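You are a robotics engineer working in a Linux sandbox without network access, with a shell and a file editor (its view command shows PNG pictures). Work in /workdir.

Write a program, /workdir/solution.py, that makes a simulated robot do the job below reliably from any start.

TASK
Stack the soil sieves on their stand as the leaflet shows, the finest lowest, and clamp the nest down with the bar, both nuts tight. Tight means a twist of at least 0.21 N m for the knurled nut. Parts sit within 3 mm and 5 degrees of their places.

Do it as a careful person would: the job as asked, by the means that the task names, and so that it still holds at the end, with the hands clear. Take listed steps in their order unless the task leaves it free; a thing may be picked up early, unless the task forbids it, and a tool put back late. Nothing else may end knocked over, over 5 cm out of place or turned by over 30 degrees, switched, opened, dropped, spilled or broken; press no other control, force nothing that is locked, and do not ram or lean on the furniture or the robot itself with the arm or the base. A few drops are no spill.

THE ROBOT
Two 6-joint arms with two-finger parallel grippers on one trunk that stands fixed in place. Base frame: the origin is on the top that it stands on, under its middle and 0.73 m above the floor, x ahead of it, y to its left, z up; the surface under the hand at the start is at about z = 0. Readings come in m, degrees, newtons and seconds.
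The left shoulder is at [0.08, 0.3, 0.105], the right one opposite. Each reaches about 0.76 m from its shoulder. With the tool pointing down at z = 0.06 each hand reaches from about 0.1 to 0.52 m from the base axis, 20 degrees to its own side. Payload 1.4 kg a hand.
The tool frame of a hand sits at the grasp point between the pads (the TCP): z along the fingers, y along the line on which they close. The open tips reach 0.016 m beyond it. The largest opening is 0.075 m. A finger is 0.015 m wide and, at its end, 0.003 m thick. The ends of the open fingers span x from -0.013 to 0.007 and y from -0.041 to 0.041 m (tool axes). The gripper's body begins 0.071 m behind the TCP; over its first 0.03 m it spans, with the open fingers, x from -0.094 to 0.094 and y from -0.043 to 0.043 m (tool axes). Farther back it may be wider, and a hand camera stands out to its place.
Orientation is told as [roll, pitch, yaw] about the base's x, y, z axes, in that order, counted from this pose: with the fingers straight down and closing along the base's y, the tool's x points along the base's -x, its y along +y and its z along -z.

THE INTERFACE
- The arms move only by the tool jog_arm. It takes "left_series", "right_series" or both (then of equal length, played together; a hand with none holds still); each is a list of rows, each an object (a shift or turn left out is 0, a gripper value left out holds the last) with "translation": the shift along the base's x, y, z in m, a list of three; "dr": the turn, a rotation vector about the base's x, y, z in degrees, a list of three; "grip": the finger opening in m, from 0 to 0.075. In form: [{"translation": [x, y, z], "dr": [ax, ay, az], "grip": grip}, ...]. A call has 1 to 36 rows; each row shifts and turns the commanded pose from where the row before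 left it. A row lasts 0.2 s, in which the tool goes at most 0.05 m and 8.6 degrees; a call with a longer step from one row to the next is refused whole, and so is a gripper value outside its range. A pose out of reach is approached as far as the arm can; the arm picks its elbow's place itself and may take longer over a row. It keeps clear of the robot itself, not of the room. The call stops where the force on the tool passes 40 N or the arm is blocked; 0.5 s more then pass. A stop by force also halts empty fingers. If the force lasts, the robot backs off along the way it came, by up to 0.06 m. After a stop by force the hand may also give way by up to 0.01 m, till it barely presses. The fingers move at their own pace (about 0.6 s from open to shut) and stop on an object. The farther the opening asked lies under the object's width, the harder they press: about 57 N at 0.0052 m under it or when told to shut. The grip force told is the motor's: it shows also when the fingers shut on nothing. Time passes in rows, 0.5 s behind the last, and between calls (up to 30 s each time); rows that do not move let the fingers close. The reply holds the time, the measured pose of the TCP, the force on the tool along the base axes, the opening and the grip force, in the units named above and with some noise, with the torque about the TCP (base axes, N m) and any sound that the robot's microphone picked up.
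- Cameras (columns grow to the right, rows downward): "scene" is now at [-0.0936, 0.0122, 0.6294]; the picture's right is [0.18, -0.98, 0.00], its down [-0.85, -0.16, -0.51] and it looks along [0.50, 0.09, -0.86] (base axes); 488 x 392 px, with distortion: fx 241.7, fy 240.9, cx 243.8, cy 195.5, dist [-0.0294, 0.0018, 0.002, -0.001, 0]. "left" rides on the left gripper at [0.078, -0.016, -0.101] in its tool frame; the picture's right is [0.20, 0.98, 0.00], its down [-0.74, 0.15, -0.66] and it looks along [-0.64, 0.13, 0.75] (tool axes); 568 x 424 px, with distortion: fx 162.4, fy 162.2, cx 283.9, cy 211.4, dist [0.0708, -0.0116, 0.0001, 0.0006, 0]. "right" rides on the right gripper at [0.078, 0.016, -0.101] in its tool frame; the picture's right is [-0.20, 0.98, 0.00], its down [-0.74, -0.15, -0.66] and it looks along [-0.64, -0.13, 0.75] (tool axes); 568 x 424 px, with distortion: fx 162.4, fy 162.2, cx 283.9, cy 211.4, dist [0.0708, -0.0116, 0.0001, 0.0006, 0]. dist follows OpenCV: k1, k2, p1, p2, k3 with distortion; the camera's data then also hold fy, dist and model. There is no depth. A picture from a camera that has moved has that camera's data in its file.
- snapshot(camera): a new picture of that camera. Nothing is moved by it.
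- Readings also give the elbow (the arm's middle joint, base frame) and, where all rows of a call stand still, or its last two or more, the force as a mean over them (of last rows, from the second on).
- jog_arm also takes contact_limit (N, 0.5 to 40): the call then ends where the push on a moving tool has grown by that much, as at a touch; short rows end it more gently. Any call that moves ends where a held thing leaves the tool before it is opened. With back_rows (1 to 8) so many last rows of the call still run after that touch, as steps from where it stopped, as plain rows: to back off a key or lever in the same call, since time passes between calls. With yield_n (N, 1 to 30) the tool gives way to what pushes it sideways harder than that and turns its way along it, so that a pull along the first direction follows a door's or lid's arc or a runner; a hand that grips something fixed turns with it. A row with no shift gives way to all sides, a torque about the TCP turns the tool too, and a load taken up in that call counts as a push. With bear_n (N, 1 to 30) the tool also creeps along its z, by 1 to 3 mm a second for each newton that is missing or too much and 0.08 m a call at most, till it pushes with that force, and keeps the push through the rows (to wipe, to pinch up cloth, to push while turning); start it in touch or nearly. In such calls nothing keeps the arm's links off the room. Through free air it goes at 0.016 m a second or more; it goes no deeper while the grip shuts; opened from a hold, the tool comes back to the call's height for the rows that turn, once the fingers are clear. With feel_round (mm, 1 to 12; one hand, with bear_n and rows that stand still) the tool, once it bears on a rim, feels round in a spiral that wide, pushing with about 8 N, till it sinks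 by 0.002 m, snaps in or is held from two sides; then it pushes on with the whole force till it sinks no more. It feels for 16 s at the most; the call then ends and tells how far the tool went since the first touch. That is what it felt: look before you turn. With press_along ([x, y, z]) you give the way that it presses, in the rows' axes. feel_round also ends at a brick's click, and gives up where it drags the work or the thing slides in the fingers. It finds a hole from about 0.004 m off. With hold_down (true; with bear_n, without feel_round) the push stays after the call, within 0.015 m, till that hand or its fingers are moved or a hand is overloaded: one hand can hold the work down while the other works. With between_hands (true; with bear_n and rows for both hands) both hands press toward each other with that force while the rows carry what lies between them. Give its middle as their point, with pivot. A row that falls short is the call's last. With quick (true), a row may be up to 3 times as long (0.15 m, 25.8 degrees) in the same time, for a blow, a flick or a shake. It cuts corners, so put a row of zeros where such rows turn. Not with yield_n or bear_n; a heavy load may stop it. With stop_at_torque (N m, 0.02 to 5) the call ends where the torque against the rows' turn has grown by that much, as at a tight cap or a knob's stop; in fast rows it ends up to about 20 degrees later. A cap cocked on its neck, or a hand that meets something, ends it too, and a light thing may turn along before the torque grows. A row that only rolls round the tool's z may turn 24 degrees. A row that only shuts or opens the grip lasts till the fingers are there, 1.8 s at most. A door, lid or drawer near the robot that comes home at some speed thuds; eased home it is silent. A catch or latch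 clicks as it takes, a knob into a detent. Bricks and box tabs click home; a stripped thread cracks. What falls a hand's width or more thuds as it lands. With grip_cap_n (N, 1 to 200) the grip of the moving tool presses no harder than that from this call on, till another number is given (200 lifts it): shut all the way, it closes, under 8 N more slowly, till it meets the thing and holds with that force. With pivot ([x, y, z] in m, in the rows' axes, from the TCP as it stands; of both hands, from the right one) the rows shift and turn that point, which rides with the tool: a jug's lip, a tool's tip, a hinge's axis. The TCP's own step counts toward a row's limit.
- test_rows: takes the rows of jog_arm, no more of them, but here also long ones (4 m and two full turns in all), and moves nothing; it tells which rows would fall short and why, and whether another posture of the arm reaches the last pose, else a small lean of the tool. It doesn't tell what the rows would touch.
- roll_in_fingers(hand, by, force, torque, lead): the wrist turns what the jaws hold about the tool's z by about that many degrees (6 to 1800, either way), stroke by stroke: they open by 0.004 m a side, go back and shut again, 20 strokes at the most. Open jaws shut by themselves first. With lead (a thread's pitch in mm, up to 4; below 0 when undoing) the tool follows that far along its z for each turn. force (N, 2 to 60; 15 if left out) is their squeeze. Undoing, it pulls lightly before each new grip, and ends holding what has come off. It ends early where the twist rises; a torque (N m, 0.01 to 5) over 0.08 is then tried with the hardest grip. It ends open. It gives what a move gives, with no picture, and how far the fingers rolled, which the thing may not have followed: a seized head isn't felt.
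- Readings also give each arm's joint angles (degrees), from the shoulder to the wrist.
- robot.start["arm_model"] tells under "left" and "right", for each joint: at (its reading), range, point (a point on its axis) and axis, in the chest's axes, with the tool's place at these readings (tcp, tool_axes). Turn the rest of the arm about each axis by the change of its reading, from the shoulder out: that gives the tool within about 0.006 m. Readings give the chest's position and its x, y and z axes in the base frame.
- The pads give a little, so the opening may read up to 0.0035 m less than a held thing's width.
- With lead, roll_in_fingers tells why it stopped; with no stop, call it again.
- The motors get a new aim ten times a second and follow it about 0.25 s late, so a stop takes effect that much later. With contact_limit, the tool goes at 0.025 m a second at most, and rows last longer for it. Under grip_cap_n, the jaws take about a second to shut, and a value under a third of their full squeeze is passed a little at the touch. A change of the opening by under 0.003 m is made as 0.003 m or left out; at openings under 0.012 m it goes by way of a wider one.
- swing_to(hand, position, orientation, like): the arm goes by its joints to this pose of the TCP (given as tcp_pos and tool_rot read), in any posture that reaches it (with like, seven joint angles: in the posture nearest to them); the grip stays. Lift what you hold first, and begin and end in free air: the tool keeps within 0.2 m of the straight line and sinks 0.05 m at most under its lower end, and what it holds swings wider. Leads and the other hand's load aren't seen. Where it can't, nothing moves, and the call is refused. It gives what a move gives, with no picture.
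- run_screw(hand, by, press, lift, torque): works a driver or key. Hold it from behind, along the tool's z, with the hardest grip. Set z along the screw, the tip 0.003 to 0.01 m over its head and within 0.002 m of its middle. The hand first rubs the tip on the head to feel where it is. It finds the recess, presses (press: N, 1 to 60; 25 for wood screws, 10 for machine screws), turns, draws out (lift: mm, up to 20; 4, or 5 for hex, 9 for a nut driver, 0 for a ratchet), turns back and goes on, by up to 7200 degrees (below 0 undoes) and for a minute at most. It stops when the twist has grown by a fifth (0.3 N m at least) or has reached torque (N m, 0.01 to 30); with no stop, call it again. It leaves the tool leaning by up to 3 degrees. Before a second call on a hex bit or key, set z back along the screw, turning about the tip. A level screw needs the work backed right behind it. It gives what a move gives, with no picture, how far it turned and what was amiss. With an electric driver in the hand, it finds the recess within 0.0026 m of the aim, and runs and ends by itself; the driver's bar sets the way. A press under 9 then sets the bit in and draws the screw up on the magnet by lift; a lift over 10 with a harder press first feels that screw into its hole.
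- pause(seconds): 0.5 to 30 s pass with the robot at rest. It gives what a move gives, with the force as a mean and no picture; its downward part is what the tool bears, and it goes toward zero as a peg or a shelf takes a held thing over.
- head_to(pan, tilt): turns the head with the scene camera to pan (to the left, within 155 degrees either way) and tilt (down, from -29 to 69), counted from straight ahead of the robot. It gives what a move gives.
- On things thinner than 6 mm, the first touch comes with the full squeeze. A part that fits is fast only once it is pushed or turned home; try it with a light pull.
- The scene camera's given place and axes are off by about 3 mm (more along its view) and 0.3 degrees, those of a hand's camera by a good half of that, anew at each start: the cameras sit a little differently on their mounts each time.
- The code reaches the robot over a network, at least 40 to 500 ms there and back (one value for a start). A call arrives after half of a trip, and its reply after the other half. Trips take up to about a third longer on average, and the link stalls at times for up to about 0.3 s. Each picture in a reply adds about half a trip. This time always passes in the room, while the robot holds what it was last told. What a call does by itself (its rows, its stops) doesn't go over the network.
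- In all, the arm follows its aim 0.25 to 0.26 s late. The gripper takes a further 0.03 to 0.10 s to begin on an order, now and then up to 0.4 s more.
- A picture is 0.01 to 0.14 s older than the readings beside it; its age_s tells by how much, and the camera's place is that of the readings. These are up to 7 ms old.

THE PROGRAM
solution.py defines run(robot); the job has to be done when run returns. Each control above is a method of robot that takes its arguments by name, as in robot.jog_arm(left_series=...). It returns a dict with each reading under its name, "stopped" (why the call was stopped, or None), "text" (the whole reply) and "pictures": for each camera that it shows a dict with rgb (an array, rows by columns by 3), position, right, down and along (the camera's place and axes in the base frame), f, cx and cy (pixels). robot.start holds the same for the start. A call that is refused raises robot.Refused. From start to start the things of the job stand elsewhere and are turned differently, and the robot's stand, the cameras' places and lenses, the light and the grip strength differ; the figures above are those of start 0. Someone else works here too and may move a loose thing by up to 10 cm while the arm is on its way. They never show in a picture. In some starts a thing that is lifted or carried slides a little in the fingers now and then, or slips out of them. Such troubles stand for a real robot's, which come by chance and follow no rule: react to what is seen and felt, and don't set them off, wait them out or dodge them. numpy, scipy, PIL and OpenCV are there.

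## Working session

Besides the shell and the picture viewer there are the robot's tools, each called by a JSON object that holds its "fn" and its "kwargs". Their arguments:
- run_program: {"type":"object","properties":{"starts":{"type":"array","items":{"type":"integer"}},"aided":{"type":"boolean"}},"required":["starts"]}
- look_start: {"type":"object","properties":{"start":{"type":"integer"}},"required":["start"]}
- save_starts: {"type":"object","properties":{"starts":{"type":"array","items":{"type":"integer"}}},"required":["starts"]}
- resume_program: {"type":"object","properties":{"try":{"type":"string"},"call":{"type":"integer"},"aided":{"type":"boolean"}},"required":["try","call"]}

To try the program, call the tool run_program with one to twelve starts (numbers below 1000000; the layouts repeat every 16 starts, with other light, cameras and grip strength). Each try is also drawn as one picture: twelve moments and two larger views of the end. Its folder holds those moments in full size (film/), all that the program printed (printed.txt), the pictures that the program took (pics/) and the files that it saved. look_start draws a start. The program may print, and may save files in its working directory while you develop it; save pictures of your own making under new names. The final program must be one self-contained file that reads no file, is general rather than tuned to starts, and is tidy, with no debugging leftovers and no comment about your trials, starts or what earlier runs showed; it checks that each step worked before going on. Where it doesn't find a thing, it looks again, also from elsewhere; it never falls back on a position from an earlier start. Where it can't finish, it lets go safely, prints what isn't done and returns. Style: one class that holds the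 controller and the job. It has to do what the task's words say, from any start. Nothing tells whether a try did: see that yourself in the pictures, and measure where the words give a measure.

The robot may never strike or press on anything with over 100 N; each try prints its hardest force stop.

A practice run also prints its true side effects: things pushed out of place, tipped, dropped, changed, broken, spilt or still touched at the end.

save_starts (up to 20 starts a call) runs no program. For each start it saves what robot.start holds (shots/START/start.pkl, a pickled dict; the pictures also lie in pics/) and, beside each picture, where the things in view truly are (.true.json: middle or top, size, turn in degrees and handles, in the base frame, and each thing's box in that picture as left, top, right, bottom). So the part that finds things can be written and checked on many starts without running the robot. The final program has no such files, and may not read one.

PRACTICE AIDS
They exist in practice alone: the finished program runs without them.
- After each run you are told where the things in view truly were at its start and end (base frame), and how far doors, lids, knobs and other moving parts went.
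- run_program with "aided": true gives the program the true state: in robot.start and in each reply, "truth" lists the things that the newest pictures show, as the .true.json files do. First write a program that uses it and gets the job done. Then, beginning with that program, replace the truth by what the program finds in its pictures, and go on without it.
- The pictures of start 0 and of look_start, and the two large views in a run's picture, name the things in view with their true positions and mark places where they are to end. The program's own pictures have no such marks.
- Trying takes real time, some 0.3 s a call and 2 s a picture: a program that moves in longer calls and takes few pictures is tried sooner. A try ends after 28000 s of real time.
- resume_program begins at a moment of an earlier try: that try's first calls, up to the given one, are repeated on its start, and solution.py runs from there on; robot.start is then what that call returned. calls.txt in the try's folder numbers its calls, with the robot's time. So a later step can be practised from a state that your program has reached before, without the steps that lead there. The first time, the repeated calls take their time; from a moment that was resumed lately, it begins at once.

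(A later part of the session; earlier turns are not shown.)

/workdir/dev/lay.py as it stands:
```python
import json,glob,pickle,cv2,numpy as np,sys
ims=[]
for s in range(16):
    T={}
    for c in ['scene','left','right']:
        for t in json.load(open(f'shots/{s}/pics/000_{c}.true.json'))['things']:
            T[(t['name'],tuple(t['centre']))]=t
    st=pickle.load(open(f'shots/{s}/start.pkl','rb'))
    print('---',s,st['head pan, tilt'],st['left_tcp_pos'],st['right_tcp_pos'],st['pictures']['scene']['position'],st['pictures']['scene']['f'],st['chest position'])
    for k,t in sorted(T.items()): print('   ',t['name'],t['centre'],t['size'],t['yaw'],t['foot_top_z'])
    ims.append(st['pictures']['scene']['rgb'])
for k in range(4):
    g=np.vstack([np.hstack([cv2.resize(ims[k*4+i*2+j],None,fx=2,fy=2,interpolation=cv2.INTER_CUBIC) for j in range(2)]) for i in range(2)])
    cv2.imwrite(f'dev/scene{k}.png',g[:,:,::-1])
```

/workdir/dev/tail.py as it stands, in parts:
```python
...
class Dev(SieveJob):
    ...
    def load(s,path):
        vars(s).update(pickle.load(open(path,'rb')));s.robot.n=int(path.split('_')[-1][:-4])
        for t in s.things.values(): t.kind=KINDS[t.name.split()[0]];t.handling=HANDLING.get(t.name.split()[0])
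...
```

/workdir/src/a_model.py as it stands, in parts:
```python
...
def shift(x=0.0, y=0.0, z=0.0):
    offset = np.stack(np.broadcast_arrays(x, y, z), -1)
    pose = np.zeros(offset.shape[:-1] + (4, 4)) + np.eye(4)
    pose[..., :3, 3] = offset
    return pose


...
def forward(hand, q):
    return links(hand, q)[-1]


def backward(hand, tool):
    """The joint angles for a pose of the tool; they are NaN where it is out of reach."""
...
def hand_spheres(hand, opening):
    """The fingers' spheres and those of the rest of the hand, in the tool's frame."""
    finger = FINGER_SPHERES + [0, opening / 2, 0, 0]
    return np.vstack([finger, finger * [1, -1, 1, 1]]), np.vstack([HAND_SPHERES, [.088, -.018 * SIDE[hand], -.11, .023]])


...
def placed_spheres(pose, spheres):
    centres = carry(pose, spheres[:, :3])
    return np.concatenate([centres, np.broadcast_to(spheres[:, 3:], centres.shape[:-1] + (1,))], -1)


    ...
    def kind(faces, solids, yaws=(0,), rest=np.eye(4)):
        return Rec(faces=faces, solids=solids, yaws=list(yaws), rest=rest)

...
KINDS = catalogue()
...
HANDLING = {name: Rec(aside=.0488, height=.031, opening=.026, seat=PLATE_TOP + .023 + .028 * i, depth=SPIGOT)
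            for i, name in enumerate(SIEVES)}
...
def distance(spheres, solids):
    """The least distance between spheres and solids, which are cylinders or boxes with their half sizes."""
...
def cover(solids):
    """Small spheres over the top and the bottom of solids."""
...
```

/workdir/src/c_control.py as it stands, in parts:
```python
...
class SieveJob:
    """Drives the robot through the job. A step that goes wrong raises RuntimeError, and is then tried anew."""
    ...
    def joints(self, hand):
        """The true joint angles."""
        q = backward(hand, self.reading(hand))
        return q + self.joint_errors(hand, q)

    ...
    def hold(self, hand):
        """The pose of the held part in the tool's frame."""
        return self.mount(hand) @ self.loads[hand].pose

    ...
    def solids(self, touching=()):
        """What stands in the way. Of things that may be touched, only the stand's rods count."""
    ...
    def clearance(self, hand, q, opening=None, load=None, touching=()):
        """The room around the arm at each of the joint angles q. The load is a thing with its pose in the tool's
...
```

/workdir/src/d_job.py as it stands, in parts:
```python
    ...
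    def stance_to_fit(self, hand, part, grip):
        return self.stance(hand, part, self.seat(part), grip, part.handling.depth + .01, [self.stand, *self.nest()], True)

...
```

```bash
cd /workdir; cat runs/011_start6/out.txt; ls runs/011_start6; python3 dev/lay.py
```

```text
  route left 2 0.0s room 0.119
  #1 jog_ l 13 t3.2 [0.2884, 0.3012, 0.4501] F [0.1, -1.2, 2.6] T [0.02, 0.07, 0.03] w 0.075 0.1   
  route right 2 0.0s room 0.115
  #2 jog_ r 13 t6.5 [0.2865, -0.3006, 0.4509] F [0.3, -0.9, 1.6] T [0.0, 0.06, -0.02] w 0.075 0.1   
  #3 head r 0 t7.6 [0.2866, -0.3005, 0.4509] F [-0.1, -0.5, 1.7] T [0.02, 0.03, -0.01] w 0.075 0.0   {'pan': 0, 'tilt': 56}
  @4 s sight leaflet True sc 0.86 ev 122 su 2.4 d [ 9.  -1.   5.   0.3  0.9  0.4] [ 0.5263 -0.0502 -0.5932]
  @4 s sight stand True sc 0.85 ev 187 su 1.0 d [-3.7  0.1  0.4 -0.1 -3.5 -4.9] [ 0.388  -0.0146 89.8865]
  @4 s sight packet False sc 0.00 ev 34 su 0.0 d [ 0.2  0.2  0.1 -0.   0.   0. ] [  0.475   0.835 340.   ]
  @4 s sight packet False sc 0.00 ev 34 su 0.0 d [ 0.  0.  0. -0.  0.  0.] [0.454 0.82  0.   ]
  @4 s sight packet True sc 0.54 ev 67 su 3.9 d [-6.9 -9.8  9.6 -0.2 -3.4 -4.6] [ 0.6377 -0.504   5.0793]
  @4 s sight lid True sc 0.92 ev 63 su 0.3 d [-2.1 -0.4  2.2  0.   0.  -0. ] [0.2475 0.2154 0.    ]
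  @4 s sight blue True sc 0.81 ev 88 su 0.2 d [-1.8  0.3  1.   0.   0.  -0. ] [0.2168 0.3501 0.    ]
  @4 s sight green True sc 0.78 ev 77 su 0.2 d [-1.4  1.9  0.1  0.   0.   0. ] [ 0.2244 -0.3725  0.    ]
  @4 s sight yellow True sc 0.65 ev 94 su 0.1 d [ 1.  -0.1  0.7 -0.1  0.  -0. ] [0.3881 0.1591 0.    ]
  @4 s sight red True sc 0.79 ev 96 su 0.3 d [ 2.2 -1.6  2.2 -0.1  0.  -0. ] [ 0.2697 -0.1988  0.    ]
  @4 s sight pan True sc 0.63 ev 37 su 0.1 d [-1.9  2.  -1.1  0.  -0.   0. ] [ 0.4343 -0.5315  0.    ]
  @4 s sight nut 1 True sc 0.81 ev 22 su 0.0 d [ 0.3 -1.4  0.9  0.  -0.  -0. ] [ 0.4945 -0.3502  0.    ]
  @4 s sight nut 2 True sc 0.83 ev 21 su 0.0 d [ 1.3  0.3 -0.1 -0.  -0.   0. ] [ 0.4298 -0.3602  0.    ]
  @4 s sight bar True sc 0.89 ev 57 su 0.4 d [ 2.4  1.8 -1.4  0.   1.3  2.1] [ 0.4672  0.365  87.5204]
  route left 2 0.0s room 0.116
  #5 jog_ l 11 t27.9 [0.2352, 0.1309, 0.1881] F [-1.0, -0.4, 0.2] T [0.01, -0.02, 0.01] w 0.075 0.0   
  @6 l sight stand True sc 0.85 ev 198 su 1.2 d [ 7.4  1.3  7.6  0.4  1.4 -0.2] [ 0.3874 -0.0172 89.5142]
  @6 l sight lid True sc 0.91 ev 97 su 0.6 d [ 1.   0.9  0.6 -0.2 -0.1  0.4] [0.2482 0.2156 0.    ]
  @6 l sight blue True sc 0.61 ev 63 su 0.3 d [ 0.3  0.6 -0.6 -0.   0.1  0.2] [0.2175 0.3508 0.    ]
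  @6 l sight yellow True sc 0.69 ev 135 su 0.7 d [1.  0.4 1.4 0.1 0.1 0. ] [0.3893 0.1597 0.    ]
  route left 2 0.1s room 0.063
  #7 jog_ l 9 t31.1 [0.3839, 0.1554, 0.1456] F [-2.6, 1.9, -1.5] T [0.03, 0.06, 0.04] w 0.075 0.1   
  @8 l sight stand True sc 0.86 ev 267 su 1.1 d [-2.8 -1.   2.6  0.2 -0.3 -0.3] [ 0.3875 -0.0175 89.5433]
  @8 l sight yellow True sc 0.71 ev 230 su 1.9 d [ 0.8  1.4 -1.3  0.2  0.  -0.1] [0.3903 0.1599 0.    ]
  route left 2 0.1s room 0.037
  #9 jog_ l 7 t33.7 [0.2471, 0.0572, 0.1278] F [1.7, -1.5, 1.7] T [0.0, 0.03, -0.03] w 0.075 0.2   
  @10 l sight stand True sc 0.83 ev 307 su 0.9 d [ 1.7  0.7  0.5 -0.3  0.2 -0.2] [ 0.3878 -0.0176 89.5356]
  @10 l sight yellow True sc 0.67 ev 85 su 0.7 d [-0.5 -0.3  0.3  0.3  0.  -0.1] [0.3906 0.1595 0.    ]
  route left 2 0.1s room 0.062
  #11 jog_ l 11 t37.1 [0.2722, -0.1139, 0.1201] F [-0.7, 6.1, -1.8] T [-0.03, 0.02, 0.01] w 0.075 0.0   
  @12 l sight stand True sc 0.83 ev 305 su 5.7 d [ 1.4  9.5  3.3 -0.6  0.3 -0.5] [ 0.3888 -0.0186 89.5959]
  @12 l sight yellow True sc 0.66 ev 120 su 2.1 d [ 0.4 -0.6  1.   0.6 -0.1 -0.2] [0.3916 0.1586 0.    ]
  @12 l sight red True sc 0.66 ev 254 su 1.1 d [-0.   1.3 -1.   0.3 -0.1 -0.1] [ 0.2714 -0.1999  0.    ]
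  route left 2 0.1s room 0.055
  #13 jog_ l 8 t40.0 [0.2875, 0.022, 0.1273] F [0.8, -2.0, 0.6] T [0.02, 0.01, 0.05] w 0.075 0.0   
  @14 l sight stand True sc 0.84 ev 332 su 1.9 d [-2.8 -0.7  0.4 -0.3  0.1 -0.4] [ 0.3893 -0.019  89.6547]
  @14 l sight yellow True sc 0.70 ev 186 su 1.7 d [ 0.6 -0.9 -0.5  0.2  0.2 -0.3] [0.3923 0.1581 0.    ]
  @14 l sight red True sc 0.58 ev 43 su 0.3 d [ 0.   0.3  0.6  0.   0.1 -0.1] [ 0.2721 -0.2003  0.    ]
  route left 2 0.1s room 0.044
  #15 jog_ l 15 t44.3 [0.2941, 0.3029, 0.4506] F [-0.5, -1.5, -3.2] T [-0.01, -0.07, 0.03] w 0.075 0.0   
  route right 2 0.1s room 0.066
  #16 jog_ r 14 t47.9 [0.1607, -0.1372, 0.1148] F [-0.3, 0.3, 1.6] T [-0.02, 0.0, -0.08] w 0.075 0.2   
  @17 r sight stand True sc 0.81 ev 94 su 2.1 d [ 7.2 33.4  9.8 -3.6  1.4 -3.5] [ 0.3893 -0.0192 89.5643]
  @17 r sight red True sc 0.72 ev 209 su 4.6 d [ 3.2 -1.5 -3.4 -0.6 -1.1 -0.7] [ 0.2708 -0.2002  0.    ]
  route right 2 0.1s room 0.068
  #18 jog_ r 9 t50.9 [0.2064, 0.073, 0.1053] F [-1.5, -0.9, -0.6] T [0.03, 0.05, 0.05] w 0.075 0.0   
  @19 r sight stand True sc 0.88 ev 135 su 0.7 d [-0.9  1.3 -3.3 -0.2 -0.  -0.1] [ 0.3887 -0.0192 89.5185]
  @19 r sight lid True sc 0.74 ev 119 su 0.6 d [-0.4 -0.5 -0.1 -0.1  0.2  0.2] [0.2501 0.2142 0.    ]
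  @19 r sight blue True sc 0.61 ev 71 su 0.4 d [ 0.8  0.1  0.4 -0.1  0.   0.1] [0.2202 0.35   0.    ]
  @19 r sight yellow True sc 0.77 ev 83 su 0.4 d [ 0.3 -0.2  0.2  0.3 -0.1 -0.1] [0.3918 0.1581 0.    ]
  @19 r sight red True sc 0.68 ev 138 su 0.6 d [-0.3 -0.2 -1.  -0.1 -0.2 -0.1] [ 0.2709 -0.2     0.    ]
  route right 2 0.0s room 0.056
  #20 jog_ r 10 t54.3 [0.2622, -0.0073, 0.176] F [1.8, 4.8, 2.3] T [-0.06, -0.03, -0.04] w 0.075 0.1   
  @21 r sight stand True sc 0.82 ev 282 su 4.2 d [-4.4  1.4  1.  -0.2 -0.   0.2] [ 0.3889 -0.0188 89.4886]
  route right 2 0.1s room 0.065
  #22 jog_ r 17 t58.8 [0.2506, -0.0465, 0.1157] F [0.2, 3.0, 2.5] T [-0.04, 0.06, 0.01] w 0.075 0.0   
  @23 r sight stand True sc 0.84 ev 333 su 7.9 d [-4.   1.5 -2.6 -0.8 -0.4 -0.2] [ 0.3875 -0.0191 89.2391]
  @23 r sight yellow True sc 0.67 ev 83 su 0.3 d [ 0.2  0.2  0.3  0.1 -0.1 -0.1] [0.3913 0.1582 0.    ]
  @23 r sight red True sc 0.71 ev 160 su 4.3 d [-1.8  0.7 -1.9 -0.1 -0.  -0.1] [ 0.2675 -0.1996  0.    ]
  route right 2 0.1s room 0.047
  #24 jog_ r 12 t62.6 [0.2462, -0.0049, 0.1058] F [0.1, 3.7, 1.4] T [-0.07, 0.02, -0.05] w 0.075 0.1   
  @25 r sight stand True sc 0.80 ev 314 su 3.7 d [-1.7  2.9  1.2 -0.9 -0.5 -0.2] [ 0.3864 -0.0194 89.0584]
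  @25 r sight leaflet True sc 0.88 ev 140 su 19.6 d [-2.4  3.5  7.  -0.  -0.  -0.2] [ 0.5295 -0.0569 -1.465 ]
  @25 r sight lid True sc 0.71 ev 102 su 2.4 d [-0.5  0.1  2.3  0.2 -0.2  0.2] [0.2493 0.2152 0.    ]
  @25 r sight yellow True sc 0.76 ev 113 su 9.2 d [-0.5 -1.7  0.1  1.  -0.2  0.2] [0.3902 0.1577 0.    ]
  route right 2 0.1s room 0.020
  #26 jog_ r 18 t67.6 [0.2898, -0.3034, 0.47] F [0.8, 0.2, 0.8] T [0.05, 0.02, -0.01] w 0.075 0.0   
== MARK survey 26 real 68 [([0.39, -0.018, 0.096], 0)]
CHOOSE pan 1.94 right tilt 32 [-0.005   0.0488  0.027 ] 1.2s
  route right 3 0.1s room 0.023
  #27 jog_ r 16 t72.8 [0.4606, -0.4873, 0.0812] F [0.4, 0.5, 0.4] T [-0.01, 0.01, -0.03] w 0.0258 0.0   
  @28 r sight pan True sc 0.74 ev 252 su 22.7 d [-10.2  -8.2  -8.1   0.7  -0.5  -0.8] [ 0.4223 -0.5326  0.    ]
  @28 r sight nut 1 True sc 0.69 ev 46 su 1.1 d [-2.3 -0.7 -1.2  0.   0.  -0.1] [ 0.4875 -0.3535  0.    ]
  #29 jog_ r 3 t74.4 [0.4498, -0.4901, 0.0607] F [0.3, 0.6, 2.1] T [0.02, 0.03, -0.02] w 0.0258 0.1   
  @30 r sight pan True sc 0.72 ev 231 su 2.4 d [-0.7 -1.6 -0.8 -0.2 -0.  -0.2] [ 0.4222 -0.532   0.    ]
  #31 jog_ r 14 t78.1 [0.4483, -0.4901, 0.0346] F [0.1, -0.3, 1.7] T [0.05, 0.06, -0.03] w 0.0258 0.0   {'contact_limit': 6}
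  @32 r sight pan True sc 0.69 ev 204 su 3.3 d [ 0.9 -1.7 -0.7 -0.2  0.  -0.2] [ 0.422  -0.5315  0.    ]
  #33 jog_ r 1 t79.2 [0.4493, -0.4905, 0.0338] F [0.5, -0.1, 1.4] T [0.05, 0.06, -0.06] w 0.0258 0.0   
  #34 jog_ r 1 t80.2 [0.4495, -0.4903, 0.0332] F [-2.4, 1.1, 0.4] T [0.0, -0.03, -0.02] w 0.003 53.9   
  #35 jog_ r 4 t81.6 [0.4493, -0.4895, 0.0594] F [0.2, -0.4, -2.7] T [0.0, -0.04, -0.02] w 0.003 54.3   
  @36 r watch pan True sc 0.70 ev 163 su 3.9 d [-0.8  1.3  0.4 -0.4  0.2  0.2] [  9.2 -48.7  24.7] lean 0.1
== MARK took 36 real 81 [([0.39, -0.018, 0.096], 0)]
Traceback (most recent call last):
  File "solution.py", line 1097, in run
    try: script(j,p)
         ~~~~~~^^^^^
  File "solution.py", line 1105, in script
    t=j.things[n];m,h,g=j.choose(t);j.take(h,t,g);j.mark('took');j.fit_part(h);j.mark(n)
                                                                 ~~~~~~~~~~^^^
  File "solution.py", line 1024, in fit_part
    self.travel(hand, backward(hand, goal(depth + .01)))
    ~~~~~~~~~~~^^^^^^^^^^^^^^^^^^^^^^^^^^^^^^^^^^^^^^^^^
  File "solution.py", line 872, in travel
    corners = self.route(hand, goal, max(grip or 0, self.opening(hand)))
  File "solution.py", line 1080, in route
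    t=time.time();p=super().route(h,g,o);print('  route',h,len(p),'%.1fs'%(time.time()-t),'room %.3f'%min(s.clearance(h,np.linspace(a,b,30)).min() for a,b in zip(p,p[1:])));return p
                    ~~~~~~~~~~~~~^^^^^^^
  File "solution.py", line 853, in route
    raise RuntimeError(f'no free way for the {hand} hand')
RuntimeError: no free way for the right hand

left [-0.6 -1.5  1.  -0.5 -1.2 -1.3] [ 0.   0.9 -0.3  0.6  0.5  0. ] [ 1.7  0.7 -2.1] sd [0.2 0.4 0.7 0.3 0.2 0.3] [0.9 0.9 1. ]
right [-1.8  0.4  0.7  3.   3.2 -1.8] [ 0.   0.  -0.3  0.5  0.2  0. ] [-2.5  1.3  1.6] sd [0.2 0.4 0.7 0.3 0.2 0.3] [0.7 0.8 1. ]
leaflet True [ 0.5275 -0.0567  0.    ] -1.5 [0.0013 0.0015 0.3344]
stand True [ 0.3841 -0.0192  0.    ] 88.8 [0.0009 0.0011 0.1886]
packet True [ 0.6305 -0.5084  0.    ] 4.6 [0.0027 0.0025 1.2434]
lid True [0.2486 0.2164 0.    ] 0.0 [0.0013 0.001  0.    ]
blue True [0.22   0.3529 0.    ] 0.0 [0.0016 0.0012 0.    ]
green True [ 0.2178 -0.3718  0.    ] 0.0 [0.0015 0.0016 0.    ]
yellow True [0.3894 0.1582 0.    ] 0.0 [0.0012 0.0011 0.    ]
red True [ 0.2641 -0.199   0.    ] 0.0 [0.0009 0.001  0.    ]
pan False [ 0.422  -0.5315  0.    ] 0.0 [0.0014 0.0013 0.    ]
nut 1 True [ 0.4875 -0.3526  0.    ] 0.0 [0.0015 0.0014 0.    ]
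nut 2 True [ 0.4239 -0.362   0.    ] 0.0 [0.0022 0.0021 0.    ]
bar True [0.4714 0.3645 0.    ] 86.8 [0.0022 0.002  0.9597]
calls.txt
ck_26.pkl
ck_36.pkl
film
film.png
log.pkl
out.txt
pics
printed.txt
solution.py
--- 0 [10.4, 59.2] [0.3998, 0.2978, 0.1151] [0.3992, -0.2978, 0.1309] [-0.0936  0.0122  0.6294] 241.7 [-0.0001, 0.0001, 0.1049]
    blue sieve [0.183, 0.515, 0.018] [0.1, 0.1, 0.035] -82.0 [0.0, 0.035]
    clamp bar [0.501, 0.517, 0.008] [0.192, 0.038, 0.016] -153.0 [0.0, 0.016]
    green sieve [0.264, -0.362, 0.018] [0.1, 0.1, 0.035] 160.0 [0.0, 0.035]
    knurled nut [0.386, -0.397, 0.01] [0.032, 0.032, 0.02] -16.0 [0.0, 0.02]
    knurled nut [0.623, -0.271, 0.01] [0.032, 0.032, 0.02] -139.0 [0.0, 0.02]
    red sieve [0.18, -0.127, 0.018] [0.1, 0.1, 0.035] -139.0 [0.0, 0.035]
    sieve leaflet [0.624, 0.101, 0.133] [0.42, 0.193, 0.265] -90.0 [0.0, 0.265]
    sieve lid [0.156, 0.194, 0.017] [0.1, 0.1, 0.033] 94.0 [0.0, 0.033]
    sieve pan [0.417, -0.164, 0.015] [0.1, 0.1, 0.03] -86.0 [0.0, 0.03]
    sieve stand [0.378, 0.066, 0.096] [0.2, 0.135, 0.191] 110.0 [0.0, 0.191]
    soil bag packet [0.64, -0.4, 0.025] [0.16, 0.11, 0.05] -86.0 [0.0, 0.05]
    yellow sieve [0.407, 0.345, 0.018] [0.1, 0.1, 0.035] -102.0 [0.0, 0.035]
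--- 1 [-8.5, 56.7] [0.3974, 0.2973, 0.1325] [0.3986, -0.2979, 0.131] [-0.0906 -0.0104  0.6325] 249.6 [0.0, -0.0002, 0.105]
    blue sieve [0.465, 0.389, 0.018] [0.1, 0.1, 0.035] 46.0 [0.0, 0.035]
    clamp bar [0.21, 0.127, 0.008] [0.192, 0.038, 0.016] -177.0 [0.0, 0.016]
    green sieve [0.245, -0.514, 0.018] [0.1, 0.1, 0.035] 92.0 [0.0, 0.035]
    knurled nut [0.414, -0.539, 0.01] [0.032, 0.032, 0.02] 101.0 [0.0, 0.02]
    knurled nut [0.45, -0.453, 0.01] [0.032, 0.032, 0.02] 92.0 [0.0, 0.02]
    red sieve [0.246, -0.3, 0.018] [0.1, 0.1, 0.035] 92.0 [0.0, 0.035]
    sieve leaflet [0.619, -0.144, 0.133] [0.42, 0.193, 0.265] -91.0 [0.0, 0.265]
    sieve lid [0.124, -0.074, 0.017] [0.1, 0.1, 0.033] -95.0 [0.0, 0.033]
    sieve pan [0.43, -0.332, 0.015] [0.1, 0.1, 0.03] -105.0 [0.0, 0.03]
    sieve stand [0.384, -0.078, 0.096] [0.2, 0.135, 0.191] 99.0 [0.0, 0.191]
    soil bag packet [0.64, -0.6, 0.025] [0.16, 0.11, 0.05] -86.0 [0.0, 0.05]
    yellow sieve [0.473, 0.174, 0.018] [0.1, 0.1, 0.035] -111.0 [0.0, 0.035]
--- 2 [-3.5, 57.4] [0.3988, 0.2975, 0.1317] [0.3982, -0.2969, 0.1309] [-0.0906 -0.0042  0.6316] 215.4 [0.0001, 0.0, 0.1049]
    blue sieve [0.287, 0.361, 0.018] [0.1, 0.1, 0.035] -77.0 [0.0, 0.035]
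    clamp bar [0.525, 0.39, 0.008] [0.192, 0.038, 0.016] -161.0 [0.0, 0.016]
    green sieve [0.403, -0.509, 0.018] [0.1, 0.1, 0.035] -119.0 [0.0, 0.035]
    knurled nut [0.328, -0.373, 0.01] [0.032, 0.032, 0.02] 149.0 [0.0, 0.02]
    knurled nut [0.532, -0.209, 0.01] [0.032, 0.032, 0.02] 11.0 [0.0, 0.02]
    red sieve [0.19, -0.219, 0.018] [0.1, 0.1, 0.035] -102.0 [0.0, 0.035]
    sieve leaflet [0.611, 0.068, 0.133] [0.42, 0.193, 0.265] -90.0 [0.0, 0.265]
    sieve lid [0.225, 0.152, 0.017] [0.1, 0.1, 0.033] -81.0 [0.0, 0.033]
    sieve pan [0.416, -0.244, 0.015] [0.1, 0.1, 0.03] -87.0 [0.0, 0.03]
    sieve stand [0.28, -0.013, 0.096] [0.2, 0.135, 0.191] -176.0 [0.0, 0.191]
    soil bag packet [0.64, -0.5, 0.025] [0.16, 0.11, 0.05] -86.0 [0.0, 0.05]
    yellow sieve [0.396, 0.222, 0.018] [0.1, 0.1, 0.035] -90.0 [0.0, 0.035]
--- 3 [-5.1, 58.3] [0.3985, 0.2978, 0.1322] [0.3987, -0.2976, 0.1311] [-0.0917 -0.0062  0.6305] 266.2 [-0.0001, 0.0001, 0.105]
    blue sieve [0.252, 0.295, 0.018] [0.1, 0.1, 0.035] -147.0 [0.0, 0.035]
    clamp bar [0.579, 0.342, 0.008] [0.192, 0.038, 0.016] -148.0 [0.0, 0.016]
    green sieve [0.24, -0.359, 0.018] [0.1, 0.1, 0.035] -7.0 [0.0, 0.035]
    knurled nut [0.301, -0.487, 0.01] [0.032, 0.032, 0.02] 52.0 [0.0, 0.02]
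    knurled nut [0.392, -0.301, 0.01] [0.032, 0.032, 0.02] -9.0 [0.0, 0.02]
    red sieve [0.156, -0.201, 0.018] [0.1, 0.1, 0.035] 7.0 [0.0, 0.035]
    sieve leaflet [0.613, -0.03, 0.133] [0.42, 0.193, 0.265] -89.0 [0.0, 0.265]
    sieve lid [0.18, 0.133, 0.017] [0.1, 0.1, 0.033] 23.0 [0.0, 0.033]
    sieve pan [0.407, -0.205, 0.015] [0.1, 0.1, 0.03] -7.0 [0.0, 0.03]
    sieve stand [0.248, -0.031, 0.096] [0.2, 0.135, 0.191] 9.0 [0.0, 0.191]
    soil bag packet [0.64, -0.5, 0.025] [0.16, 0.11, 0.05] -86.0 [0.0, 0.05]
    yellow sieve [0.42, 0.145, 0.018] [0.1, 0.1, 0.035] 67.0 [0.0, 0.035]
--- 4 [-14.3, 59.1] [0.399, 0.2974, 0.1329] [0.2367, -0.4977, 0.1315] [-0.0944 -0.0168  0.6296] 266.3 [0.0001, -0.0002, 0.1049]
    blue sieve [0.215, 0.238, 0.018] [0.1, 0.1, 0.035] -92.0 [0.0, 0.035]
    clamp bar [0.531, 0.288, 0.008] [0.192, 0.038, 0.016] -29.0 [0.0, 0.016]
    green sieve [0.16, -0.44, 0.018] [0.1, 0.1, 0.035] 81.0 [0.0, 0.035]
    knurled nut [0.289, -0.466, 0.01] [0.032, 0.032, 0.02] -65.0 [0.0, 0.02]
    knurled nut [0.354, -0.527, 0.01] [0.032, 0.032, 0.02] 152.0 [0.0, 0.02]
    red sieve [0.334, -0.305, 0.018] [0.1, 0.1, 0.035] -141.0 [0.0, 0.035]
    sieve leaflet [0.611, -0.03, 0.133] [0.42, 0.193, 0.265] -90.0 [0.0, 0.265]
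    sieve lid [0.257, 0.084, 0.017] [0.1, 0.1, 0.033] 145.0 [0.0, 0.033]
    sieve pan [0.614, -0.427, 0.015] [0.1, 0.1, 0.03] 154.0 [0.0, 0.03]
    sieve stand [0.357, -0.117, 0.096] [0.2, 0.135, 0.191] 11.0 [0.0, 0.191]
    soil bag packet [0.64, -0.6, 0.025] [0.16, 0.11, 0.05] -86.0 [0.0, 0.05]
    yellow sieve [0.432, 0.094, 0.018] [0.1, 0.1, 0.035] 100.0 [0.0, 0.035]
--- 5 [2.5, 60.1] [0.3973, 0.2973, 0.133] [0.399, -0.2975, 0.1312] [-0.0936  0.0029  0.6284] 241.5 [-0.0, -0.0001, 0.105]
    blue sieve [0.255, 0.407, 0.018] [0.1, 0.1, 0.035] -90.0 [0.0, 0.035]
    clamp bar [0.406, 0.534, 0.008] [0.192, 0.038, 0.016] 9.0 [0.0, 0.016]
    green sieve [0.254, -0.317, 0.018] [0.1, 0.1, 0.035] -178.0 [0.0, 0.035]
    knurled nut [0.534, -0.45, 0.01] [0.032, 0.032, 0.02] -95.0 [0.0, 0.02]
    red sieve [0.183, -0.133, 0.018] [0.1, 0.1, 0.035] 18.0 [0.0, 0.035]
    sieve leaflet [0.611, -0.029, 0.133] [0.42, 0.193, 0.265] -91.0 [0.0, 0.265]
    sieve lid [0.249, 0.219, 0.017] [0.1, 0.1, 0.033] -90.0 [0.0, 0.033]
    sieve pan [0.423, -0.318, 0.015] [0.1, 0.1, 0.03] -96.0 [0.0, 0.03]
    sieve stand [0.296, 0.039, 0.096] [0.2, 0.135, 0.191] -17.0 [0.0, 0.191]
    soil bag packet [0.64, -0.45, 0.025] [0.16, 0.11, 0.05] -86.0 [0.0, 0.05]
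    yellow sieve [0.419, 0.225, 0.018] [0.1, 0.1, 0.035] -81.0 [0.0, 0.035]
--- 6 [-1.4, 53.1] [0.3982, 0.2975, 0.1355] [0.3999, -0.298, 0.1309] [-0.086  -0.0018  0.6371] 224.9 [0.0, 0.0001, 0.1051]
    blue sieve [0.219, 0.348, 0.018] [0.1, 0.1, 0.035] -92.0 [0.0, 0.035]
    clamp bar [0.47, 0.364, 0.008] [0.192, 0.038, 0.016] 87.0 [0.0, 0.016]
    green sieve [0.228, -0.372, 0.018] [0.1, 0.1, 0.035] 120.0 [0.0, 0.035]
    knurled nut [0.434, -0.36, 0.01] [0.032, 0.032, 0.02] 94.0 [0.0, 0.02]
    knurled nut [0.499, -0.35, 0.01] [0.032, 0.032, 0.02] -76.0 [0.0, 0.02]
    red sieve [0.273, -0.199, 0.018] [0.1, 0.1, 0.035] -73.0 [0.0, 0.035]
    sieve leaflet [0.624, -0.056, 0.133] [0.42, 0.193, 0.265] -90.0 [0.0, 0.265]
    sieve lid [0.251, 0.214, 0.017] [0.1, 0.1, 0.033] -168.0 [0.0, 0.033]
    sieve pan [0.437, -0.53, 0.015] [0.1, 0.1, 0.03] -44.0 [0.0, 0.03]
    sieve stand [0.39, -0.018, 0.096] [0.2, 0.135, 0.191] 90.0 [0.0, 0.191]
    soil bag packet [0.64, -0.5, 0.025] [0.16, 0.11, 0.05] -86.0 [0.0, 0.05]
    yellow sieve [0.391, 0.159, 0.018] [0.1, 0.1, 0.035] -87.0 [0.0, 0.035]
--- 7 [20.9, 64.8] [0.399, 0.2972, 0.1227] [0.3965, -0.2978, 0.1312] [-0.103   0.0218  0.6232] 223.0 [0.0001, -0.0, 0.1051]
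    blue sieve [0.381, 0.58, 0.018] [0.1, 0.1, 0.035] -28.0 [0.0, 0.035]
    clamp bar [0.586, 0.594, 0.008] [0.192, 0.038, 0.016] 130.0 [0.0, 0.016]
    green sieve [0.171, -0.161, 0.018] [0.1, 0.1, 0.035] -98.0 [0.0, 0.035]
    knurled nut [0.368, -0.137, 0.01] [0.032, 0.032, 0.02] -99.0 [0.0, 0.02]
    knurled nut [0.607, -0.157, 0.01] [0.032, 0.032, 0.02] -112.0 [0.0, 0.02]
    red sieve [0.157, -0.01, 0.018] [0.1, 0.1, 0.035] 40.0 [0.0, 0.035]
    sieve leaflet [0.604, 0.096, 0.133] [0.42, 0.193, 0.265] -93.0 [0.0, 0.265]
    sieve lid [0.281, 0.38, 0.017] [0.1, 0.1, 0.033] -108.0 [0.0, 0.033]
    sieve pan [0.406, -0.02, 0.015] [0.1, 0.1, 0.03] -12.0 [0.0, 0.03]
    sieve stand [0.247, 0.179, 0.096] [0.2, 0.135, 0.191] 17.0 [0.0, 0.191]
    soil bag packet [0.64, -0.3, 0.025] [0.16, 0.11, 0.05] -86.0 [0.0, 0.05]
    yellow sieve [0.422, 0.411, 0.018] [0.1, 0.1, 0.035] -82.0 [0.0, 0.035]
--- 8 [-2.8, 48.2] [0.3988, 0.2973, 0.1214] [0.398, -0.2976, 0.1313] [-0.0815 -0.0038  0.6435] 222.9 [-0.0001, 0.0001, 0.105]
    blue sieve [0.34, 0.426, 0.018] [0.1, 0.1, 0.035] -95.0 [0.0, 0.035]
    clamp bar [0.59, 0.326, 0.008] [0.192, 0.038, 0.016] 59.0 [0.0, 0.016]
    green sieve [0.218, -0.363, 0.018] [0.1, 0.1, 0.035] 23.0 [0.0, 0.035]
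    knurled nut [0.383, -0.522, 0.01] [0.032, 0.032, 0.02] -45.0 [0.0, 0.02]
    knurled nut [0.412, -0.418, 0.01] [0.032, 0.032, 0.02] -125.0 [0.0, 0.02]
    red sieve [0.216, -0.171, 0.018] [0.1, 0.1, 0.035] -146.0 [0.0, 0.035]
    sieve leaflet [0.62, -0.039, 0.133] [0.42, 0.193, 0.265] -90.0 [0.0, 0.265]
    sieve lid [0.215, 0.197, 0.017] [0.1, 0.1, 0.033] -85.0 [0.0, 0.033]
    sieve pan [0.437, -0.199, 0.015] [0.1, 0.1, 0.03] -71.0 [0.0, 0.03]
    sieve stand [0.264, 0.003, 0.096] [0.2, 0.135, 0.191] 168.0 [0.0, 0.191]
    soil bag packet [0.64, -0.5, 0.025] [0.16, 0.11, 0.05] -86.0 [0.0, 0.05]
    yellow sieve [0.375, 0.227, 0.018] [0.1, 0.1, 0.035] -71.0 [0.0, 0.035]
--- 9 [-2.9, 56.6] [0.3994, 0.2969, 0.1211] [0.3984, -0.2976, 0.131] [-0.0896 -0.0036  0.6327] 253.1 [0.0001, 0.0001, 0.1048]
    blue sieve [0.299, 0.362, 0.018] [0.1, 0.1, 0.035] -133.0 [0.0, 0.035]
    clamp bar [0.508, 0.307, 0.008] [0.192, 0.038, 0.016] 177.0 [0.0, 0.016]
    green sieve [0.279, -0.448, 0.018] [0.1, 0.1, 0.035] -28.0 [0.0, 0.035]
    knurled nut [0.511, -0.329, 0.01] [0.032, 0.032, 0.02] 77.0 [0.0, 0.02]
    knurled nut [0.546, -0.258, 0.01] [0.032, 0.032, 0.02] 133.0 [0.0, 0.02]
    red sieve [0.22, -0.229, 0.018] [0.1, 0.1, 0.035] 70.0 [0.0, 0.035]
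    sieve leaflet [0.617, -0.004, 0.133] [0.42, 0.193, 0.265] -91.0 [0.0, 0.265]
    sieve lid [0.153, 0.022, 0.017] [0.1, 0.1, 0.033] 15.0 [0.0, 0.033]
    sieve pan [0.427, -0.19, 0.015] [0.1, 0.1, 0.03] -80.0 [0.0, 0.03]
    sieve stand [0.376, -0.019, 0.096] [0.2, 0.135, 0.191] 9.0 [0.0, 0.191]
    soil bag packet [0.64, -0.5, 0.025] [0.16, 0.11, 0.05] -86.0 [0.0, 0.05]
    yellow sieve [0.437, 0.134, 0.018] [0.1, 0.1, 0.035] 89.0 [0.0, 0.035]
--- 10 [-5.5, 55.2] [0.3977, 0.2974, 0.1366] [0.3988, -0.2976, 0.1308] [-0.0885 -0.0068  0.6344] 241.8 [0.0, -0.0, 0.105]
    blue sieve [0.319, 0.347, 0.018] [0.1, 0.1, 0.035] -88.0 [0.0, 0.035]
    clamp bar [0.526, 0.444, 0.008] [0.192, 0.038, 0.016] -25.0 [0.0, 0.016]
    green sieve [0.225, -0.43, 0.018] [0.1, 0.1, 0.035] -20.0 [0.0, 0.035]
    knurled nut [0.138, -0.077, 0.01] [0.032, 0.032, 0.02] 147.0 [0.0, 0.02]
    knurled nut [0.445, -0.384, 0.01] [0.032, 0.032, 0.02] -12.0 [0.0, 0.02]
    red sieve [0.29, -0.229, 0.018] [0.1, 0.1, 0.035] 175.0 [0.0, 0.035]
    sieve leaflet [0.612, 0.011, 0.133] [0.42, 0.193, 0.265] -89.0 [0.0, 0.265]
    sieve lid [0.292, 0.18, 0.017] [0.1, 0.1, 0.033] -94.0 [0.0, 0.033]
    sieve pan [0.43, -0.172, 0.015] [0.1, 0.1, 0.03] -88.0 [0.0, 0.03]
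    sieve stand [0.358, 0.014, 0.096] [0.2, 0.135, 0.191] -18.0 [0.0, 0.191]
    soil bag packet [0.64, -0.5, 0.025] [0.16, 0.11, 0.05] -86.0 [0.0, 0.05]
    yellow sieve [0.443, 0.207, 0.018] [0.1, 0.1, 0.035] -84.0 [0.0, 0.035]
--- 11 [3.9, 55.0] [0.3994, 0.2974, 0.1203] [0.3973, -0.2972, 0.132] [-0.0881  0.005   0.6346] 235.1 [-0.0001, 0.0, 0.105]
    blue sieve [0.338, 0.396, 0.018] [0.1, 0.1, 0.035] 1.0 [0.0, 0.035]
    clamp bar [0.536, 0.388, 0.008] [0.192, 0.038, 0.016] -69.0 [0.0, 0.016]
    green sieve [0.339, -0.359, 0.018] [0.1, 0.1, 0.035] -99.0 [0.0, 0.035]
    knurled nut [0.489, -0.315, 0.01] [0.032, 0.032, 0.02] -127.0 [0.0, 0.02]
    knurled nut [0.607, -0.306, 0.01] [0.032, 0.032, 0.02] 14.0 [0.0, 0.02]
    red sieve [0.182, -0.189, 0.018] [0.1, 0.1, 0.035] 143.0 [0.0, 0.035]
    sieve leaflet [0.62, 0.026, 0.133] [0.42, 0.193, 0.265] -89.0 [0.0, 0.265]
    sieve lid [0.164, 0.039, 0.017] [0.1, 0.1, 0.033] -68.0 [0.0, 0.033]
    sieve pan [0.431, -0.224, 0.015] [0.1, 0.1, 0.03] -91.0 [0.0, 0.03]
    sieve stand [0.35, -0.032, 0.096] [0.2, 0.135, 0.191] 81.0 [0.0, 0.191]
    soil bag packet [0.64, -0.5, 0.025] [0.16, 0.11, 0.05] -86.0 [0.0, 0.05]
    yellow sieve [0.304, 0.152, 0.018] [0.1, 0.1, 0.035] -95.0 [0.0, 0.035]
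--- 12 [5.1, 54.7] [0.3985, 0.2974, 0.1319] [0.3999, -0.2979, 0.1309] [-0.0879  0.0064  0.6349] 217.1 [0.0, 0.0002, 0.1049]
    blue sieve [0.304, 0.46, 0.018] [0.1, 0.1, 0.035] 5.0 [0.0, 0.035]
    clamp bar [0.558, 0.502, 0.008] [0.192, 0.038, 0.016] 50.0 [0.0, 0.016]
    green sieve [0.304, -0.364, 0.018] [0.1, 0.1, 0.035] -96.0 [0.0, 0.035]
    knurled nut [0.384, -0.095, 0.01] [0.032, 0.032, 0.02] 6.0 [0.0, 0.02]
    knurled nut [0.505, -0.373, 0.01] [0.032, 0.032, 0.02] 10.0 [0.0, 0.02]
    red sieve [0.182, -0.113, 0.018] [0.1, 0.1, 0.035] -135.0 [0.0, 0.035]
    sieve leaflet [0.609, 0.08, 0.133] [0.42, 0.193, 0.265] -90.0 [0.0, 0.265]
    sieve lid [0.266, 0.27, 0.017] [0.1, 0.1, 0.033] -176.0 [0.0, 0.033]
    sieve pan [0.523, -0.243, 0.015] [0.1, 0.1, 0.03] 81.0 [0.0, 0.03]
    sieve stand [0.342, 0.072, 0.096] [0.2, 0.135, 0.191] -167.0 [0.0, 0.191]
    soil bag packet [0.64, -0.4, 0.025] [0.16, 0.11, 0.05] -86.0 [0.0, 0.05]
    yellow sieve [0.415, 0.285, 0.018] [0.1, 0.1, 0.035] -87.0 [0.0, 0.035]
--- 13 [3.5, 54.6] [0.399, 0.298, 0.1214] [0.3984, -0.2977, 0.1309] [-0.0877  0.0045  0.6351] 250.1 [-0.0001, -0.0001, 0.1049]
    blue sieve [0.341, 0.431, 0.018] [0.1, 0.1, 0.035] 95.0 [0.0, 0.035]
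    clamp bar [0.533, 0.461, 0.008] [0.192, 0.038, 0.016] -176.0 [0.0, 0.016]
    green sieve [0.273, -0.333, 0.018] [0.1, 0.1, 0.035] 13.0 [0.0, 0.035]
    knurled nut [0.386, -0.274, 0.01] [0.032, 0.032, 0.02] -84.0 [0.0, 0.02]
    knurled nut [0.405, -0.396, 0.01] [0.032, 0.032, 0.02] -21.0 [0.0, 0.02]
    red sieve [0.272, -0.161, 0.018] [0.1, 0.1, 0.035] 112.0 [0.0, 0.035]
    sieve leaflet [0.621, 0.076, 0.133] [0.42, 0.193, 0.265] -91.0 [0.0, 0.265]
    sieve lid [0.249, 0.258, 0.017] [0.1, 0.1, 0.033] -125.0 [0.0, 0.033]
    sieve pan [0.426, -0.147, 0.015] [0.1, 0.1, 0.03] 90.0 [0.0, 0.03]
    sieve stand [0.315, 0.048, 0.096] [0.2, 0.135, 0.191] 87.0 [0.0, 0.191]
    soil bag packet [0.64, -0.4, 0.025] [0.16, 0.11, 0.05] -86.0 [0.0, 0.05]
    yellow sieve [0.422, 0.228, 0.018] [0.1, 0.1, 0.035] -87.0 [0.0, 0.035]
--- 14 [-3.3, 53.4] [0.3977, 0.2983, 0.1202] [0.2323, -0.4981, 0.1313] [-0.0864 -0.0043  0.6366] 251.3 [-0.0, 0.0001, 0.105]
    blue sieve [0.186, 0.256, 0.018] [0.1, 0.1, 0.035] -66.0 [0.0, 0.035]
    clamp bar [0.534, 0.271, 0.008] [0.192, 0.038, 0.016] 164.0 [0.0, 0.016]
    green sieve [0.358, -0.55, 0.018] [0.1, 0.1, 0.035] 132.0 [0.0, 0.035]
    knurled nut [0.161, -0.402, 0.01] [0.032, 0.032, 0.02] -146.0 [0.0, 0.02]
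    knurled nut [0.61, -0.356, 0.01] [0.032, 0.032, 0.02] 174.0 [0.0, 0.02]
    red sieve [0.201, -0.282, 0.018] [0.1, 0.1, 0.035] -30.0 [0.0, 0.035]
    sieve leaflet [0.614, -0.049, 0.133] [0.42, 0.193, 0.265] -89.0 [0.0, 0.265]
    sieve lid [0.146, -0.016, 0.017] [0.1, 0.1, 0.033] -173.0 [0.0, 0.033]
    sieve pan [0.422, -0.344, 0.015] [0.1, 0.1, 0.03] -147.0 [0.0, 0.03]
    sieve stand [0.331, -0.12, 0.096] [0.2, 0.135, 0.191] -7.0 [0.0, 0.191]
    soil bag packet [0.64, -0.6, 0.025] [0.16, 0.11, 0.05] -86.0 [0.0, 0.05]
    yellow sieve [0.292, 0.054, 0.018] [0.1, 0.1, 0.035] 84.0 [0.0, 0.035]
--- 15 [-13.1, 55.6] [0.3997, 0.2973, 0.1189] [0.3991, -0.2974, 0.1307] [-0.0904 -0.0162  0.6339] 243.5 [0.0002, 0.0001, 0.105]
    blue sieve [0.128, 0.152, 0.018] [0.1, 0.1, 0.035] -71.0 [0.0, 0.035]
    clamp bar [0.367, 0.282, 0.008] [0.192, 0.038, 0.016] 76.0 [0.0, 0.016]
    green sieve [0.289, -0.585, 0.018] [0.1, 0.1, 0.035] -177.0 [0.0, 0.035]
    knurled nut [0.356, -0.307, 0.01] [0.032, 0.032, 0.02] 66.0 [0.0, 0.02]
    red sieve [0.218, -0.274, 0.018] [0.1, 0.1, 0.035] -83.0 [0.0, 0.035]
    sieve leaflet [0.615, -0.097, 0.133] [0.42, 0.193, 0.265] -89.0 [0.0, 0.265]
    sieve lid [0.134, -0.052, 0.017] [0.1, 0.1, 0.033] -152.0 [0.0, 0.033]
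    sieve pan [0.474, -0.397, 0.015] [0.1, 0.1, 0.03] -163.0 [0.0, 0.03]
    sieve stand [0.388, -0.111, 0.096] [0.2, 0.135, 0.191] -106.0 [0.0, 0.191]
    soil bag packet [0.64, -0.6, 0.025] [0.16, 0.11, 0.05] -86.0 [0.0, 0.05]
    yellow sieve [0.345, 0.088, 0.018] [0.1, 0.1, 0.035] -60.0 [0.0, 0.035]
```

View /workdir/start0/pics/000_scene.png

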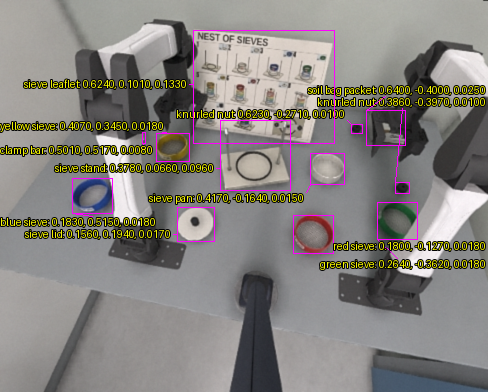

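```bash
cd /workdir; cat >> dev/lib.py <<'EOF'
def loadck(path):
    j=SieveJob.__new__(SieveJob);vars(j).update(pickle.load(open(path,'rb')))
    for t in j.things.values(): t.kind=KINDS[t.name.split()[0]];t.handling=HANDLING.get(t.name.split()[0])
    return j
EOF
cat > dev/t.py <<'EOF'
exec(open('/workdir/dev/lib.py').read())
j=loadck('/workdir/runs/011_start6/ck_36.pkl');hand='right'
part=j.loads[hand].thing
merit, tool = j.stance_to_fit(hand, part, inv(j.hold(hand)));print(merit,tool)
g=backward(hand,shift(z=.0185)@tool);print(g,j.joints(hand))
print(j.clearance(hand,np.array([j.joints(hand),g])))
for s in j.solids():
    fingers, body = hand_spheres(hand, .003)
    fingers = np.vstack([fingers, placed_spheres(j.hold(hand), cover(part.kind.solids))])
    print(s[0][:3,3],s[1],[distance(placed_spheres(forward(hand,q),np.vstack([fingers,body])),[s]).round(3) for q in (j.joints(hand),g)])
EOF
OMP_NUM_THREADS=1 python3 dev/t.py
```

```text
1.9622840498171308 [[-0.2791 -0.9441  0.1754  0.3364]
 [-0.8039  0.3297  0.495  -0.008 ]
 [-0.5252 -0.0028 -0.851   0.0425]
 [ 0.      0.      0.      1.    ]]
[ 43.3649  13.0193 107.2721  30.9283  13.8538  23.8622] [-26.4216  15.8036 106.3503  26.316    1.3189   2.3663]
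[0.0257 0.0102]
[ 0.604  -0.0588  0.1325] [0.003 0.21  0.153] [np.float64(0.212), np.float64(0.098)]
[ 0.6874 -0.061   0.12  ] [0.03 0.21 0.12] [np.float64(0.251), np.float64(0.225)]
[ 0.3841 -0.0192  0.0083] [0.1    0.068  0.0083] [np.float64(0.285), np.float64(0.019)]
[ 0.3841 -0.0192  0.0125] [0.057  0.0125] [np.float64(0.328), np.float64(0.01)]
[ 0.3825 -0.0972  0.0955] [0.004  0.0955] [np.float64(0.296), np.float64(0.025)]
[0.3858 0.0588 0.0955] [0.004  0.0955] [np.float64(0.451), np.float64(0.022)]
[ 0.6305 -0.5084  0.025 ] [0.055 0.08  0.025] [np.float64(0.105), np.float64(0.403)]
[0.2486 0.2164 0.0055] [0.05   0.0055] [np.float64(0.569), np.float64(0.174)]
[0.2486 0.2164 0.022 ] [0.0105 0.011 ] [np.float64(0.606), np.float64(0.206)]
[0.22   0.3529 0.0175] [0.05   0.0175] [np.float64(0.704), np.float64(0.292)]
[ 0.2178 -0.3718  0.0175] [0.05   0.0175] [np.float64(0.067), np.float64(0.191)]
[0.3894 0.1582 0.0175] [0.05   0.0175] [np.float64(0.508), np.float64(0.078)]
[ 0.2641 -0.199   0.0175] [0.05   0.0175] [np.float64(0.162), np.float64(0.054)]
[ 0.4875 -0.3526  0.01  ] [0.016 0.01 ] [np.float64(0.117), np.float64(0.283)]
[ 0.4239 -0.362   0.01  ] [0.016 0.01 ] [np.float64(0.096), np.float64(0.253)]
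[0.4714 0.3645 0.008 ] [0.096 0.019 0.008] [np.float64(0.678), np.float64(0.246)]
[0.8725 0.     0.5   ] [0.1275 1.     0.5   ] [np.float64(0.247), np.float64(0.311)]
[0.   0.   0.03] [0.06 0.03] [np.float64(0.444), np.float64(0.225)]
[-0.0728  0.      0.3424] [0.045 0.35 ] [np.float64(0.466), np.float64(0.251)]
[0.06  0.3   0.005] [0.035 0.1   0.005] [np.float64(0.639), np.float64(0.301)]
[0.06 0.3  0.05] [0.05 0.05] [np.float64(0.689), np.float64(0.311)]
[ 0.06  -0.3    0.005] [0.035 0.1   0.005] [np.float64(0.222), np.float64(0.195)]
[ 0.06 -0.3   0.05] [0.05 0.05] [np.float64(0.214), np.float64(0.203)]
[0.    1.295 0.5  ] [1.    0.705 0.5  ] [np.float64(0.982), np.float64(0.537)]
[ 0.     -1.3342  0.5   ] [1.     0.6658 0.5   ] [np.float64(0.087), np.float64(0.518)]
[ 0.    0.   -0.05] [1.   1.   0.05] [np.float64(0.026), np.float64(0.035)]
```

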